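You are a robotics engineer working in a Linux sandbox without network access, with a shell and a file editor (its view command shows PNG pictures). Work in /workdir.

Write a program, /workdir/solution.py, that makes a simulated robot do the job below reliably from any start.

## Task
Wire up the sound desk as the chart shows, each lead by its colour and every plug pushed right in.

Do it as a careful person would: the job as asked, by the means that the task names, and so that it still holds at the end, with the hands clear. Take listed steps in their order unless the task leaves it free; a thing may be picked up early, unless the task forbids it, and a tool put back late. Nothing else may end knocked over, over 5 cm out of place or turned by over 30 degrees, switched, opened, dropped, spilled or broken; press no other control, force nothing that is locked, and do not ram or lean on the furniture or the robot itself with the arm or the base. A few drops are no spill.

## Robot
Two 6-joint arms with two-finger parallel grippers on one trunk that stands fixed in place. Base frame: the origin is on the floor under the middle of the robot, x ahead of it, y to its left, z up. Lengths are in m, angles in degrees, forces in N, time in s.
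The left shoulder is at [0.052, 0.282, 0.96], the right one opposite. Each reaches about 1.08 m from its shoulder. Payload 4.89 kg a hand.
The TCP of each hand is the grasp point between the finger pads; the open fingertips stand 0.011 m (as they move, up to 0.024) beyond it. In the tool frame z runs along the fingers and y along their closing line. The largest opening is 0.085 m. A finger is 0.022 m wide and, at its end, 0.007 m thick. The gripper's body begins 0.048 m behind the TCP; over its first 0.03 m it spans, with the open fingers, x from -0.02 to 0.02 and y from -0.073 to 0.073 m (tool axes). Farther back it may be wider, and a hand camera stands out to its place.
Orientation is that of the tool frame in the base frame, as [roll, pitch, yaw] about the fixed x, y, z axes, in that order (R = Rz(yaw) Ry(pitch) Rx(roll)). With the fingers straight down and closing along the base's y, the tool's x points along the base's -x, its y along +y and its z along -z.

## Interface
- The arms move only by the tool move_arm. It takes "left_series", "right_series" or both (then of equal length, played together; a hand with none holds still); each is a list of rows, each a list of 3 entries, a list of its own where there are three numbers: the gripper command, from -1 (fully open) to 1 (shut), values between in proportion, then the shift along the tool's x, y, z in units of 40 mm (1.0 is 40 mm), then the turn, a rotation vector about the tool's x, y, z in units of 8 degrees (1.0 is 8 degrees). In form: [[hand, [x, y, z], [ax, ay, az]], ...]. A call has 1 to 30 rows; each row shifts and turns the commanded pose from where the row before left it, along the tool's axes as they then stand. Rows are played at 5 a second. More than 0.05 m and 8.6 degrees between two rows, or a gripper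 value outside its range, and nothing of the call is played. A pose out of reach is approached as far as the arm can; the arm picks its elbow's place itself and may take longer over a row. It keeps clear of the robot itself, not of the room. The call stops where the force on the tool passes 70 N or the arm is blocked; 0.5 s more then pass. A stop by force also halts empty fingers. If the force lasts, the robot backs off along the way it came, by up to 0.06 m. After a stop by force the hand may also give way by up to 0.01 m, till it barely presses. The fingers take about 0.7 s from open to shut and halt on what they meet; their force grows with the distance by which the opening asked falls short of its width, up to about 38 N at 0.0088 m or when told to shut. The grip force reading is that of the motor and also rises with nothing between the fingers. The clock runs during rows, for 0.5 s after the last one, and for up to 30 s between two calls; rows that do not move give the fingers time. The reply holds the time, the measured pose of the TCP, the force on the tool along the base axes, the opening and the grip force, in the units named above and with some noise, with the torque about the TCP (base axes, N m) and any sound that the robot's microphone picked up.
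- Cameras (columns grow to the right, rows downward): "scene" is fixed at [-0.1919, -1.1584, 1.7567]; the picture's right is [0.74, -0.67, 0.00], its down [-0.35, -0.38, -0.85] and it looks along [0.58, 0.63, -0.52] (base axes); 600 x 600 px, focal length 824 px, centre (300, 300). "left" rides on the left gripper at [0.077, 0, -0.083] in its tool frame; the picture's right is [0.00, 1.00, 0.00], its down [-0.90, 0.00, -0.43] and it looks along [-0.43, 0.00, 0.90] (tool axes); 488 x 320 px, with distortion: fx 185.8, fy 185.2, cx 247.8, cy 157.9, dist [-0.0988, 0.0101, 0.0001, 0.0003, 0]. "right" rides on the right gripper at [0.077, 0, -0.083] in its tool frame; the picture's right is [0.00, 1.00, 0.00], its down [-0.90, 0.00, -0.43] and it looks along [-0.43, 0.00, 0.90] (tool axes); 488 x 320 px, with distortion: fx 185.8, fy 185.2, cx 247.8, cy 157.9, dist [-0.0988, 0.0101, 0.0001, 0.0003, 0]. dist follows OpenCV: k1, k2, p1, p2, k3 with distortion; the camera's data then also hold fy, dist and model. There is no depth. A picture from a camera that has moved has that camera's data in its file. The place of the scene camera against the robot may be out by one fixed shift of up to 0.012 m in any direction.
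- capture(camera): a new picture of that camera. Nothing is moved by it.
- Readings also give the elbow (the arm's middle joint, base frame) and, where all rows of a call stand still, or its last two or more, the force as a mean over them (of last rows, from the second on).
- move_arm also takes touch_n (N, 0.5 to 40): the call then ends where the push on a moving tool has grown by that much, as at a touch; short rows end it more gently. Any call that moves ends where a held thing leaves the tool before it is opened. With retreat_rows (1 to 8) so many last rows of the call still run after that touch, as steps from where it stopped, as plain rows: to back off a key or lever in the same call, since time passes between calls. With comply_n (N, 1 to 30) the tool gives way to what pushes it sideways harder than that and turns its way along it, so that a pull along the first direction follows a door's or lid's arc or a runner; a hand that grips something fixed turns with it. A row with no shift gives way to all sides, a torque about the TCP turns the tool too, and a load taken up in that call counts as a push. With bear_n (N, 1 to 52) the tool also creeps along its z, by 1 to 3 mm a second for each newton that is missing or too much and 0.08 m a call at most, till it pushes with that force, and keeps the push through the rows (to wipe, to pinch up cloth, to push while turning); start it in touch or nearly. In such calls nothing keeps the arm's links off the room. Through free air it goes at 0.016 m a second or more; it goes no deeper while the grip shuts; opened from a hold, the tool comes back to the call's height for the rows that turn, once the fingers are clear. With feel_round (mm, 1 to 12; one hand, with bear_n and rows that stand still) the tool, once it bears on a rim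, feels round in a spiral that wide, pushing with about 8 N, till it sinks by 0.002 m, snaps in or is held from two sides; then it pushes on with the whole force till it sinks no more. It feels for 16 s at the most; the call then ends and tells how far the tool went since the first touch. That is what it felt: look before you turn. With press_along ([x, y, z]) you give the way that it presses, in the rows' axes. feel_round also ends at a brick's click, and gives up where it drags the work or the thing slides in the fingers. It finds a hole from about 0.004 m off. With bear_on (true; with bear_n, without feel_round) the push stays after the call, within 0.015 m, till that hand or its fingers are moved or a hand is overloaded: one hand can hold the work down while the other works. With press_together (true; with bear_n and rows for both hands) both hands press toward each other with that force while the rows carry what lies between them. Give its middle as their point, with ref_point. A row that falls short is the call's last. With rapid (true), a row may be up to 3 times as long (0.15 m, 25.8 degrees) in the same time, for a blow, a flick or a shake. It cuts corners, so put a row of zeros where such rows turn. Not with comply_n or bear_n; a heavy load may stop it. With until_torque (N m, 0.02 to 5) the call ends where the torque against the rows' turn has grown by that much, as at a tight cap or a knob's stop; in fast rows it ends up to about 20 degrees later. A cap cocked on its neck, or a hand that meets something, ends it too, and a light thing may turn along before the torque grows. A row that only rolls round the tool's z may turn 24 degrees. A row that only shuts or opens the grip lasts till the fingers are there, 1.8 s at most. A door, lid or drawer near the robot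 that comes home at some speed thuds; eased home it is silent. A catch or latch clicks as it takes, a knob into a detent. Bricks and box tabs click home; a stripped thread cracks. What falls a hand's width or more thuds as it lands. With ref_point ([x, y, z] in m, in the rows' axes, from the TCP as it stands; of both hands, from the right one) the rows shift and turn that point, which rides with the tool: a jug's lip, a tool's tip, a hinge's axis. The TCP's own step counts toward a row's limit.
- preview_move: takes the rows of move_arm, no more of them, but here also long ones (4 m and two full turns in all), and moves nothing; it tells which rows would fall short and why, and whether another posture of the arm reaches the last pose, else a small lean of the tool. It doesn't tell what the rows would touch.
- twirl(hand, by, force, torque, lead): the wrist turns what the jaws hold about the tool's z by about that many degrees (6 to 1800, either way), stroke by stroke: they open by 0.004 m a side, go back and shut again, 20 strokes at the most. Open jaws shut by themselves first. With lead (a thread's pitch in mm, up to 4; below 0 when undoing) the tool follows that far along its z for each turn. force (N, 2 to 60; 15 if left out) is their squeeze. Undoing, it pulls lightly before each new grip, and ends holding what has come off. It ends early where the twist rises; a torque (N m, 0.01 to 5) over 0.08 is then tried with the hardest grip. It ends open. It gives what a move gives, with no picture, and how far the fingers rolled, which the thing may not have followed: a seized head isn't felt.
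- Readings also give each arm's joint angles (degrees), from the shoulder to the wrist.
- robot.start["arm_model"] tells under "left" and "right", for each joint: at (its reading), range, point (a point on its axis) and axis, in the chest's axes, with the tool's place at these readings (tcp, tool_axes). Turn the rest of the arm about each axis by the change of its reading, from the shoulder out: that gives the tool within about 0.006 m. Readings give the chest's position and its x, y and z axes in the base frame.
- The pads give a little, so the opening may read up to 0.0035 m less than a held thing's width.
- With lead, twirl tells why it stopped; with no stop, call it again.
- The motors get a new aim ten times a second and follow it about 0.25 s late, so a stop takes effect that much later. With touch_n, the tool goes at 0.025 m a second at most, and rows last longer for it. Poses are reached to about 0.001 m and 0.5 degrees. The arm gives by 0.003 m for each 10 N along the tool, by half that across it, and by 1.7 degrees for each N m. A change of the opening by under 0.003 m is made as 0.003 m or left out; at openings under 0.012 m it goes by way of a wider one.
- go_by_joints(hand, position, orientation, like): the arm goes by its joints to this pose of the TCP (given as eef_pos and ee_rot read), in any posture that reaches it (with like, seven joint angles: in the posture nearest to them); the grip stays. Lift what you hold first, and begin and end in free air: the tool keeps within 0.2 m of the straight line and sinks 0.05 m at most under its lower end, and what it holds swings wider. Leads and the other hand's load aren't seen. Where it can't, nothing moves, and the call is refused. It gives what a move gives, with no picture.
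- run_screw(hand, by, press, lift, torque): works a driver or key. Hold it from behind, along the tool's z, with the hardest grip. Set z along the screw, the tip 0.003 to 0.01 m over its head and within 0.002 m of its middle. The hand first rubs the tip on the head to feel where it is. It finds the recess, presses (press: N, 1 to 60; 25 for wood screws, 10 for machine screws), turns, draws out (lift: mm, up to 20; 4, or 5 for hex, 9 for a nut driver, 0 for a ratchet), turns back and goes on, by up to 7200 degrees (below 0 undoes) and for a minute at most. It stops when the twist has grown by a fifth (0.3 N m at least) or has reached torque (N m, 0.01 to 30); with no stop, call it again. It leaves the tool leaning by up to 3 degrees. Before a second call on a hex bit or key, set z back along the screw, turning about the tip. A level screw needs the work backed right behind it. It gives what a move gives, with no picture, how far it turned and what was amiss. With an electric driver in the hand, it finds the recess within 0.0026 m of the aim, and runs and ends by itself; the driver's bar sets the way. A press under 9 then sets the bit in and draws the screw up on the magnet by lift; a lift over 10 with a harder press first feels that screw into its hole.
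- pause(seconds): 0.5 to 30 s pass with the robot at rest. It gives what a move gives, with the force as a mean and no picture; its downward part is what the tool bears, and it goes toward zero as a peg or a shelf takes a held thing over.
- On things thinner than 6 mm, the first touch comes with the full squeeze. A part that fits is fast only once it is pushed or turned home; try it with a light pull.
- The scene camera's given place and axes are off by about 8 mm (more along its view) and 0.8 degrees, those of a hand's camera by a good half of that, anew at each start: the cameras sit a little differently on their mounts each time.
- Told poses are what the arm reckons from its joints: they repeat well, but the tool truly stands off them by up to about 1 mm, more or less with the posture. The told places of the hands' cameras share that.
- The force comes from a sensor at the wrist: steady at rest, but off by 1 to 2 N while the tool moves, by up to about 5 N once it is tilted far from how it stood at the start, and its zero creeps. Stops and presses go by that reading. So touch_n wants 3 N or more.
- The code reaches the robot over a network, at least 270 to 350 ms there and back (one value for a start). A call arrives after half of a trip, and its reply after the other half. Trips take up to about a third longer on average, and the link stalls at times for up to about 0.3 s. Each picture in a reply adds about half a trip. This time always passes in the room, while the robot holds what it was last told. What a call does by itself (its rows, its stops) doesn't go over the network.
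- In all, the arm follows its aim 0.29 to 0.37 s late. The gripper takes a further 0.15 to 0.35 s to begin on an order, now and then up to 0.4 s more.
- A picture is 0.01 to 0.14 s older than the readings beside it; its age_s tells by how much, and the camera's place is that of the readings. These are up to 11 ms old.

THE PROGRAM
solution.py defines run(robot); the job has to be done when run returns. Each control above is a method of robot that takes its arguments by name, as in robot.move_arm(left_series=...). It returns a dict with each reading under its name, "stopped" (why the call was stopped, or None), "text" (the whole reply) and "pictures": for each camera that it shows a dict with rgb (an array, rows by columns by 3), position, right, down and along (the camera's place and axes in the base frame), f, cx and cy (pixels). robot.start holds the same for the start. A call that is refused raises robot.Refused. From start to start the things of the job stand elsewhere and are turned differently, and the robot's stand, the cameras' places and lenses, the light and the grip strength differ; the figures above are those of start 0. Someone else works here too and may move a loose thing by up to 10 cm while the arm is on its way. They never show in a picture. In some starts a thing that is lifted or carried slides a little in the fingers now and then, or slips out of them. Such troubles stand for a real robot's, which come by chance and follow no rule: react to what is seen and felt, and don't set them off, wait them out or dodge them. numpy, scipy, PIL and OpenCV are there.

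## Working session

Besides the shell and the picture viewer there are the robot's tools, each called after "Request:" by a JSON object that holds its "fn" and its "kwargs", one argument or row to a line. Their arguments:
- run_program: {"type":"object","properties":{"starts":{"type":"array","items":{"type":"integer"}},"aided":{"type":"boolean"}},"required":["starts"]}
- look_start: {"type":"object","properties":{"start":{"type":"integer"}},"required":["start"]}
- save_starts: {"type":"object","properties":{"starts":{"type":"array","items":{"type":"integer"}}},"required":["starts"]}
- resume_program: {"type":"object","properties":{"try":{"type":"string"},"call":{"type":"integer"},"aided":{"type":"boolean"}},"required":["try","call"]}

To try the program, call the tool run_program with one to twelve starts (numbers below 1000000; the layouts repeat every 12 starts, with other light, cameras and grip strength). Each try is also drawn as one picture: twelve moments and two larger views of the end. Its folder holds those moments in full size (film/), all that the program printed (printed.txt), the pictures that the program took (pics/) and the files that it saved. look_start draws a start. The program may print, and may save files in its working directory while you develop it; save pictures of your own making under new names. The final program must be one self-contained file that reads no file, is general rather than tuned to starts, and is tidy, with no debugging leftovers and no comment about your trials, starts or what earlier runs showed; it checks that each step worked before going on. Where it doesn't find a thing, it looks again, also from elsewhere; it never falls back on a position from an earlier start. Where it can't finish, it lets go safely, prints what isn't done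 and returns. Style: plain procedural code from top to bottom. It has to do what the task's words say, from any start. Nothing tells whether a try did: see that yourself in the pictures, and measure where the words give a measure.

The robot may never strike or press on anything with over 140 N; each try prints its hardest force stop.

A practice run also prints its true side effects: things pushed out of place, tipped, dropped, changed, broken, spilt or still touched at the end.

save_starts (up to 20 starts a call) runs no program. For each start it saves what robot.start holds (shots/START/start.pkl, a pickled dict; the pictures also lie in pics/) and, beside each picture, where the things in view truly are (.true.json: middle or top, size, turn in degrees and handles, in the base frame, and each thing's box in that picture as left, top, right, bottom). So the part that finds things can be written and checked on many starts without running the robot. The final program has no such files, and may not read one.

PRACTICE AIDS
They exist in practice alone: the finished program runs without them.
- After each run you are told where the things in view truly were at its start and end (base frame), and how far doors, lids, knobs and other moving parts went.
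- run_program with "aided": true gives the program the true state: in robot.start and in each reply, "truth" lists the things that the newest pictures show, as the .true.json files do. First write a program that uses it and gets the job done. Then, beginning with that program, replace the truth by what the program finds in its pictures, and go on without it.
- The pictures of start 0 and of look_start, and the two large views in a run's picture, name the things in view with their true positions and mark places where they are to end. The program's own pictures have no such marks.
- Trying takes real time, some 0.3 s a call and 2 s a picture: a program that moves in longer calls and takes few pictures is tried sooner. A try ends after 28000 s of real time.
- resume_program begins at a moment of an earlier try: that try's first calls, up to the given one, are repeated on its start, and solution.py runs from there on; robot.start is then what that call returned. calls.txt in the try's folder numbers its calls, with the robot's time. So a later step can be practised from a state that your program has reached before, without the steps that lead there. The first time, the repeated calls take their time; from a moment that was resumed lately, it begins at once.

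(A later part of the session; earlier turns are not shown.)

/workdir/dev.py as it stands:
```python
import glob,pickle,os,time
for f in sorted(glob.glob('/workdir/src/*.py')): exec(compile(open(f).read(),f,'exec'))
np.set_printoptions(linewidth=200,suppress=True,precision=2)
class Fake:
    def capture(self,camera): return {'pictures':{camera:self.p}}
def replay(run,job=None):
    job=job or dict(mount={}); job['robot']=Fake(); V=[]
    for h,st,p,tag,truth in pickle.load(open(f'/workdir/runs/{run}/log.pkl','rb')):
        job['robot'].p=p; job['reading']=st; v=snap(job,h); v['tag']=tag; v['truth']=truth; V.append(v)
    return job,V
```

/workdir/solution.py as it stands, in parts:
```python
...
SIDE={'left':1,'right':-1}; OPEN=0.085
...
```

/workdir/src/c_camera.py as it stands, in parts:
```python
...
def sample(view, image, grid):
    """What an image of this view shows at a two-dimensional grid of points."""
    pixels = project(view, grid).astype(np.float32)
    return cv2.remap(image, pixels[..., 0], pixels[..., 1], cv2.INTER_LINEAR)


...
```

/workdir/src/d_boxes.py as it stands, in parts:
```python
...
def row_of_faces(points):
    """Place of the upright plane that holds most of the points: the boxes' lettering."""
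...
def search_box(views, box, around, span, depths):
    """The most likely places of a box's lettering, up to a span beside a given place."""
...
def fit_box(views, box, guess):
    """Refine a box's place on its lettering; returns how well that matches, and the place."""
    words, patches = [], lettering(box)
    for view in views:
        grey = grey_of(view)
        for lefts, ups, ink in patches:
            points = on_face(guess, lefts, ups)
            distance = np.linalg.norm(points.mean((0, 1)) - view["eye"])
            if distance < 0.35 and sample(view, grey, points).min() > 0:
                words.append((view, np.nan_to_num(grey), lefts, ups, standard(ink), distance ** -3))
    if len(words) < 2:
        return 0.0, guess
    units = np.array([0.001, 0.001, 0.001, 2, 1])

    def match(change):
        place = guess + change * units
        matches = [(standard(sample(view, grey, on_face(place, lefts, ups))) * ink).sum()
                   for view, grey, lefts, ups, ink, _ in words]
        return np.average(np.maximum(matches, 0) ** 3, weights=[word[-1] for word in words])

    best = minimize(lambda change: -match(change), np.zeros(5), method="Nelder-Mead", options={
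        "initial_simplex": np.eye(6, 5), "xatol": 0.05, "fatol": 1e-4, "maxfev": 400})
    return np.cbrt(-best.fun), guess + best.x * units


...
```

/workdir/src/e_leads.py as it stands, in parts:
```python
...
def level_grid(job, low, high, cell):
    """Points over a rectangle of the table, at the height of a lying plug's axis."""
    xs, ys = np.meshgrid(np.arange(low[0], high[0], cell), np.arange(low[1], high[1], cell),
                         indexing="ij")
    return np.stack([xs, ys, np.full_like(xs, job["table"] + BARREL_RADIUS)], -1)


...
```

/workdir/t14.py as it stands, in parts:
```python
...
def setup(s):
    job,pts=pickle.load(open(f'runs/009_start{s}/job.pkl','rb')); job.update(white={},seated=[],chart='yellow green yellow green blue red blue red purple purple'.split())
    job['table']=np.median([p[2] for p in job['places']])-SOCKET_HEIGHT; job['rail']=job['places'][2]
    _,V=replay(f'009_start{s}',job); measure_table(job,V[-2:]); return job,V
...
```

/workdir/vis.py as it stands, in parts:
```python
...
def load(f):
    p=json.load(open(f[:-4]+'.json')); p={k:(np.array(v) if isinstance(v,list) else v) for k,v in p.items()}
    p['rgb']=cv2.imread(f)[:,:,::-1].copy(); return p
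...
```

View /workdir/v/layouts.png

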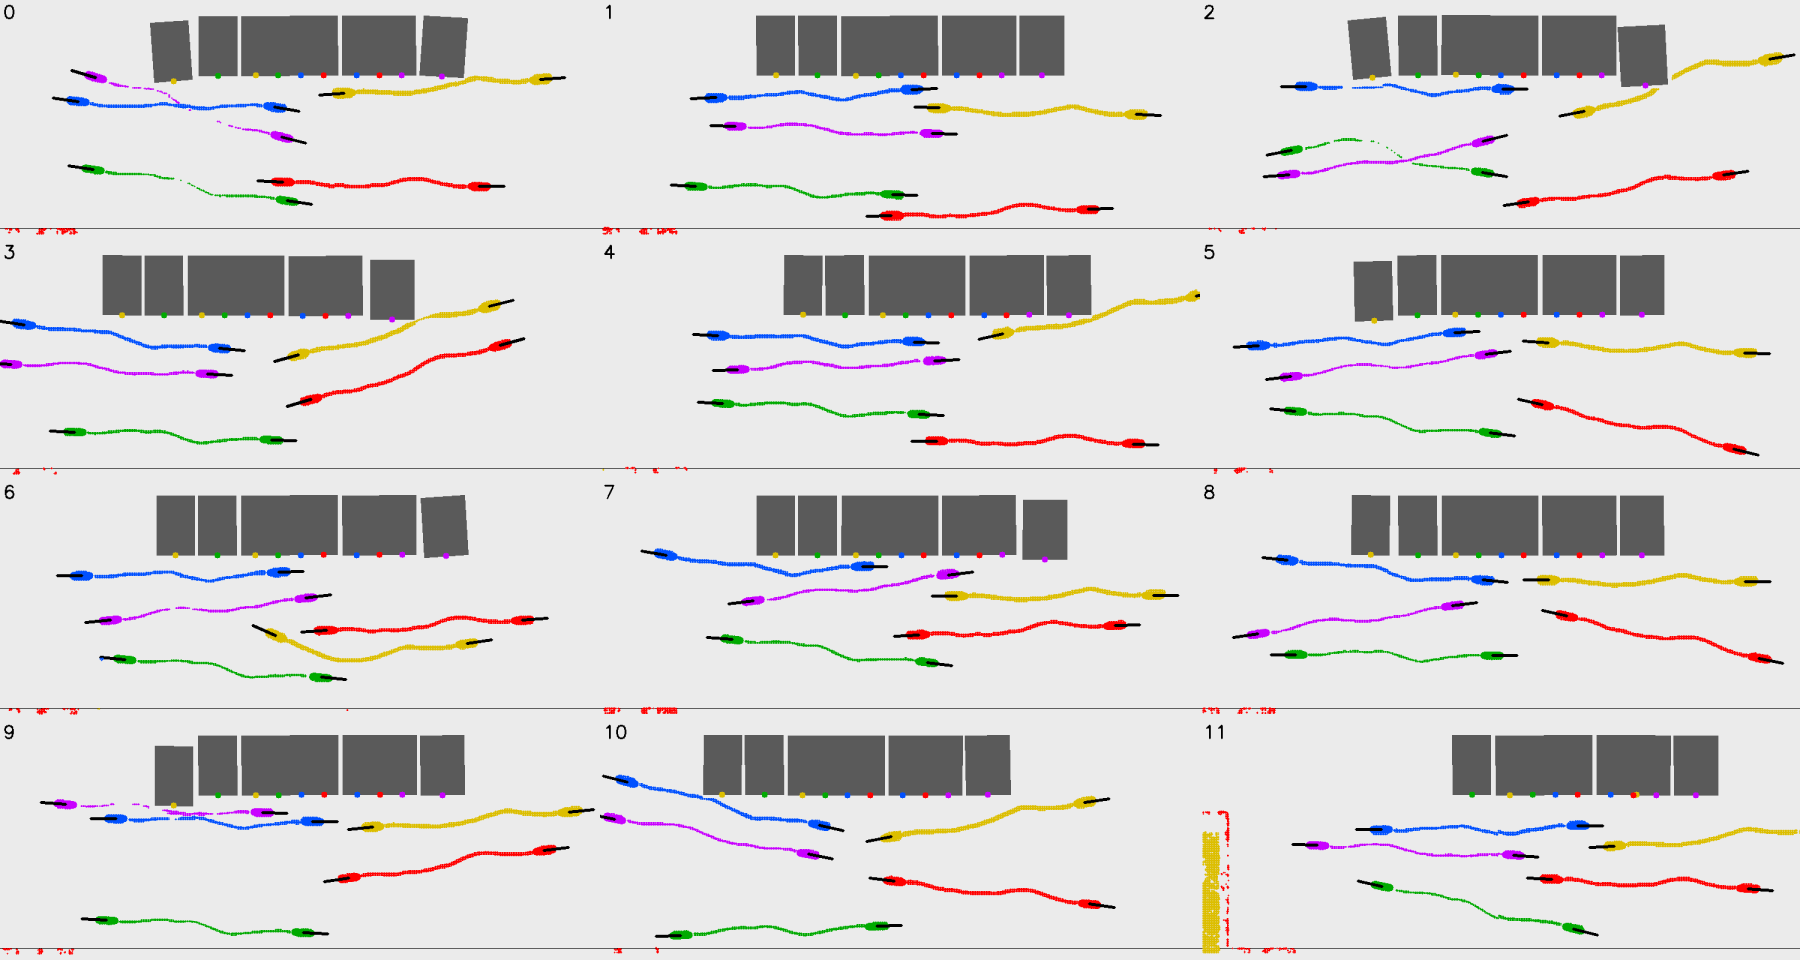

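```bash
cd /workdir
cat > t16.py <<'EOF'
from dev import *
s=23
job,pts=pickle.load(open(f'runs/009_start{s}/job.pkl','rb')); _,V=replay(f'009_start{s}',job)
row=row_of_faces(pts); F=V[4:10]
print([ (t['name'],t['centre'],t['yaw']) for v in F[:1] for t in v['truth'] if 'lead' not in t['name'] and 'plug' not in t['name']])
for b in (0,):
    G=search_box(F,b,row,0.42,np.arange(-0.036,0.01,0.004)); print([g.round(3).tolist() for g in G]); print([ (round(q,2),p.round(3).tolist()) for q,p in [fit_box(F,b,g) for g in G]])
    g=np.r_[.865,.13,.774,0,0]; G=search_box(F,b,g,0.04,np.arange(-0.036,0.01,0.004)); print([ (round(q,2),p.round(3).tolist()) for q,p in [fit_box(F,b,g) for g in G]])
cv2.imwrite('v/a.png',np.vstack([np.hstack([F[i+j]['rgb'][...,::-1] for i in (0,2,4)]) for j in (0,1)]))
EOF
python t16.py
```

```text
[('jingle player', [0.92, 0.052, 0.774], -90.0)]
[[0.845, 0.133, 0.774, 0.0, 0.0], [0.865, -0.252, 0.775, 0.0, 0.0], [0.837, 0.127, 0.781, 0.0, 0.0]]
[(np.float64(0.59), [0.845, 0.132, 0.775, 2.392, 0.085]), (np.float64(0.6), [0.866, -0.253, 0.775, 0.532, 1.466]), (np.float64(0.51), [0.838, 0.127, 0.78, 0.457, -0.249])]
[(np.float64(0.8), [0.844, 0.132, 0.773, 2.437, 0.163]), (np.float64(0.51), [0.852, 0.139, 0.767, 4.456, 0.351]), (np.float64(0.6), [0.845, 0.133, 0.775, 2.268, -0.08])]
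```

View /workdir/v/a.png

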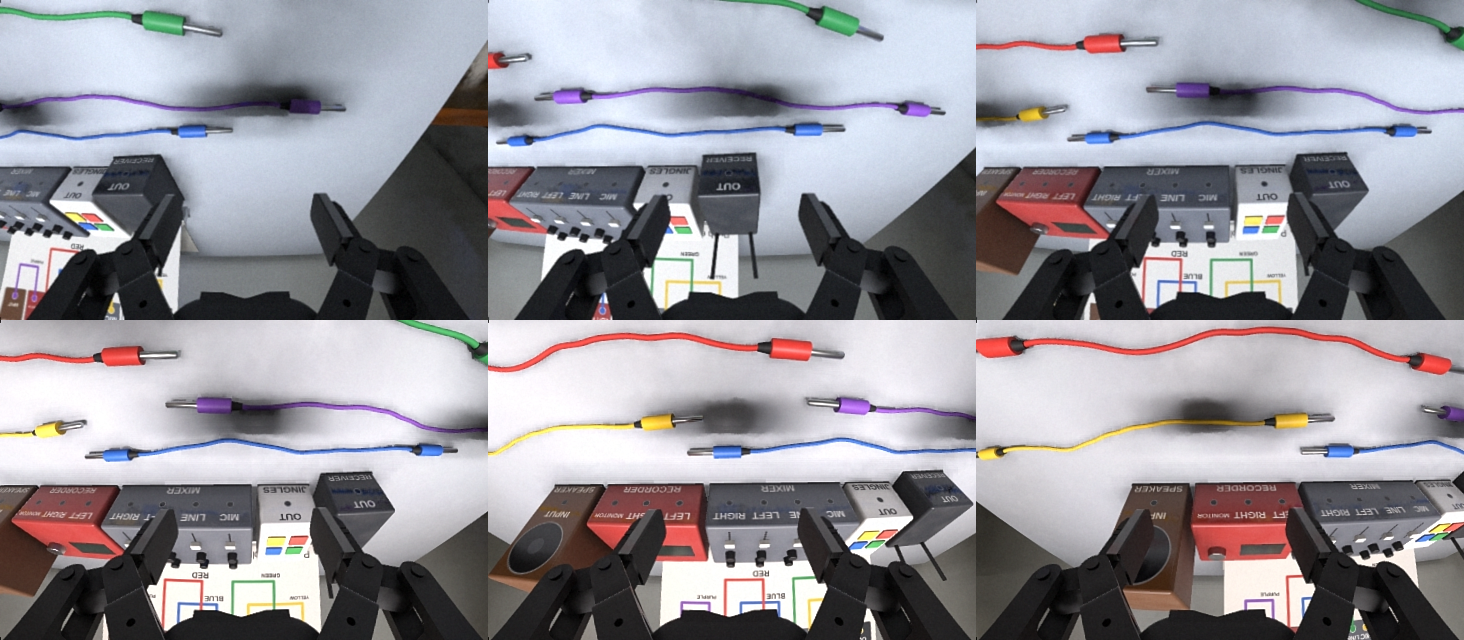

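```bash
cd /workdir && python - <<'EOF'
import re
p='src/d_boxes.py'; s=open(p).read()
s=s.replace('''    best = minimize(lambda change: -match(change), np.zeros(5), method="Nelder-Mead", options={
        "initial_simplex": np.eye(6, 5), "xatol": 0.05, "fatol": 1e-4, "maxfev": 400})
''','''    first = max(([deep, 0, up, turn, 0] for deep in (-2, 0, 2) for up in (-2, -1, 0, 1, 2)
                 for turn in (-2, 0, 2)), key=match)
    best = minimize(lambda change: -match(change), first, method="Nelder-Mead", options={
        "initial_simplex": first + np.eye(6, 5), "xatol": 0.05, "fatol": 1e-4, "maxfev": 400})
''')
open(p,'w').write(s)
EOF
time python t12.py 2>&1 | cut -c1-220
```

```text
12 [0.864, -0.098, 0.774, -0.5, 0.0]  ygygbrbrpp t 2.0 8.6 0.1
    [[80, 64, 65], [79, 59, 55], [87, 87, 87], [87, 87, 85], [88, 88, 53]]
13 [0.865, -0.03, 0.774, 0.0, 0.0]  ygygbrbrpp t 2.4 8.7 0.2
    [[82, 82, 55], [79, 79, 50], [84, 83, 84], [86, 87, 86], [87, 87, 87]]
14 [0.865, 0.017, 0.774, 0.0, 0.0]  4:[-0.  -1.4  1.7 -0.2 -2.8] ygygbrbrpp t 1.9 8.4 0.1
    [[81, 62, 51], [75, 50, 49], [77, 77, 78], [80, 80, 80], [84, 60, 63]]
15 [0.865, 0.122, 0.774, 0.0, 0.0]  ygygbrbrpp t 2.3 8.8 0.2
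    [[90, 89, 63], [85, 55, 83], [89, 88, 89], [90, 56, 53], [89, 88, 88]]
16 [0.865, -0.029, 0.774, 0.0, 0.0]  ygygbrbrpp t 2.5 8.9 0.1
    [[87, 87, 60], [85, 86, 51], [90, 90, 88], [85, 84, 85], [87, 64, 87]]
17 [0.865, -0.06, 0.773, 0.0, 0.0]  ygygbrbrpp t 2.0 8.0 0.1
    [[82, 53, 57], [80, 59, 56], [85, 84, 85], [83, 83, 82], [83, 83, 83]]
18 [0.865, -0.015, 0.774, 0.0, 0.0]  ygygbrbrpp t 2.0 7.9 0.1
    [[85, 58, 61], [82, 59, 60], [86, 86, 87], [86, 86, 86], [88, 79, 41]]
19 [0.865, 0.031, 0.774, 0.0, 0.0]  ygygbrbrpp t 2.0 8.8 0.2
    [[84, 84, 59], [84, 79, 84], [83, 84, 83], [83, 80, 79], [86, 83, 85]]
20 [0.865, -0.042, 0.775, 0.0, 0.0]  ygygbrbrpp t 2.2 8.8 0.1
    [[85, 60, 53], [82, 62, 61], [87, 87, 87], [85, 85, 81], [87, 88, 87]]
21 [0.865, -0.031, 0.774, 0.0, 0.0]  ygygbrbrpp t 2.0 8.7 0.1
    [[83, 83, 83], [80, 59, 57], [86, 86, 86], [85, 84, 85], [86, 88, 32]]
22 [0.866, 0.068, 0.776, 0.0, 0.0]  ygygbrbrpp t 2.2 8.3 0.1
    [[89, 89, 56], [85, 84, 46], [84, 84, 85], [76, 77, 45], [80, 80, 70]]
23 [0.865, -0.139, 0.774, 0.0, 0.0]  4:[-0.2  0.4  2.   0.   0.6] ygygbrbrpp t 2.3 7.5 0.1
    [[80, 60, 51], [71, 46, 71], [78, 64, 66], [86, 87, 85], [87, 69, 87]]
0 [ 0.19 -0.07 -0.17 -0.2  -0.02] [0.33 0.46 0.47 0.32 0.22]
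1 [0.15 0.   0.27 0.36 0.59] [0.58 0.54 0.58 0.13 0.15]
2 [ 0.19 -0.31  0.15  0.06  0.16] [0.42 0.46 0.67 0.18 0.11]
3 [ 0.3  -0.24  0.07  0.14  0.08] [0.52 0.36 0.68 0.23 0.17]
4 [ 0.13 -0.08  0.28  0.29  0.29] [0.59 0.57 0.87 0.33 0.94]
real	2m0.101s
user	2m4.447s
sys	0m4.958s
```

```bash
cd /workdir && cat > t17.py <<'EOF'
from t14 import *
for s in range(12,24):
    job,V=setup(s); o=''
    for v in V[-2:]:
        sd=SIDE[v['hand']]; w=job['white'][v['hand']]
        g=level_grid(job,(job['edge']+0.02,0.25),(job['edge']+0.25,0.85),0.002)*[1,sd,1]-[0,0,.007]
        im=(v['rgb']/w).min(2).astype(np.float32); f=sample(v,im,g); ok=sample(v,np.ones_like(im),g)>.99
        pr=np.percentile(f,80,axis=0); k=np.argmax(pr[:-6]-pr[6:])+3
        o+=f' | {g[0,k,1]:.3f} in {pr[:k-3].min():.2f} out {pr[k+3:].max():.2f} vis {g[0,np.flatnonzero(ok.mean(0)>.25)[-1],1]:.2f}'
    print(s,job['edge'].round(3),job['rail'][1].round(2),o)
EOF
python t17.py
```

```text
12 0.581 0.02  | 0.608 in 0.96 out 0.58 vis 0.77 | -0.646 in 0.98 out 0.54 vis -0.81
13 0.581 0.02  | 0.608 in 0.90 out 0.55 vis 0.78 | -0.646 in 0.95 out 0.50 vis -0.81
14 0.581 0.02  | 0.608 in 0.96 out 0.61 vis 0.78 | -0.650 in 0.97 out 0.68 vis -0.80
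15 0.581 0.12  | 0.706 in 0.99 out 0.58 vis 0.77 | -0.550 in 0.98 out 0.53 vis -0.79
16 0.582 -0.03  | 0.560 in 0.89 out 0.62 vis 0.78 | -0.696 in 0.98 out 0.60 vis -0.80
17 0.581 0.02  | 0.610 in 0.96 out 0.59 vis 0.79 | -0.652 in 0.98 out 0.54 vis -0.80
18 0.58 0.02  | 0.608 in 0.95 out 0.58 vis 0.76 | -0.646 in 0.95 out 0.65 vis -0.81
19 0.581 0.02  | 0.610 in 0.93 out 0.54 vis 0.74 | -0.648 in 1.00 out 0.58 vis -0.82
20 0.581 0.02  | 0.608 in 0.94 out 0.56 vis 0.78 | -0.650 in 0.97 out 0.57 vis -0.81
21 0.581 0.02  | 0.608 in 0.95 out 0.58 vis 0.78 | -0.648 in 0.96 out 0.87 vis -0.80
22 0.582 0.12  | 0.702 in 1.00 out 0.59 vis 0.77 | -0.544 in 0.98 out 0.47 vis -0.80
23 0.583 -0.08  | 0.508 in 0.93 out 0.63 vis 0.78 | -0.748 in 0.96 out 0.09 vis -0.78
```

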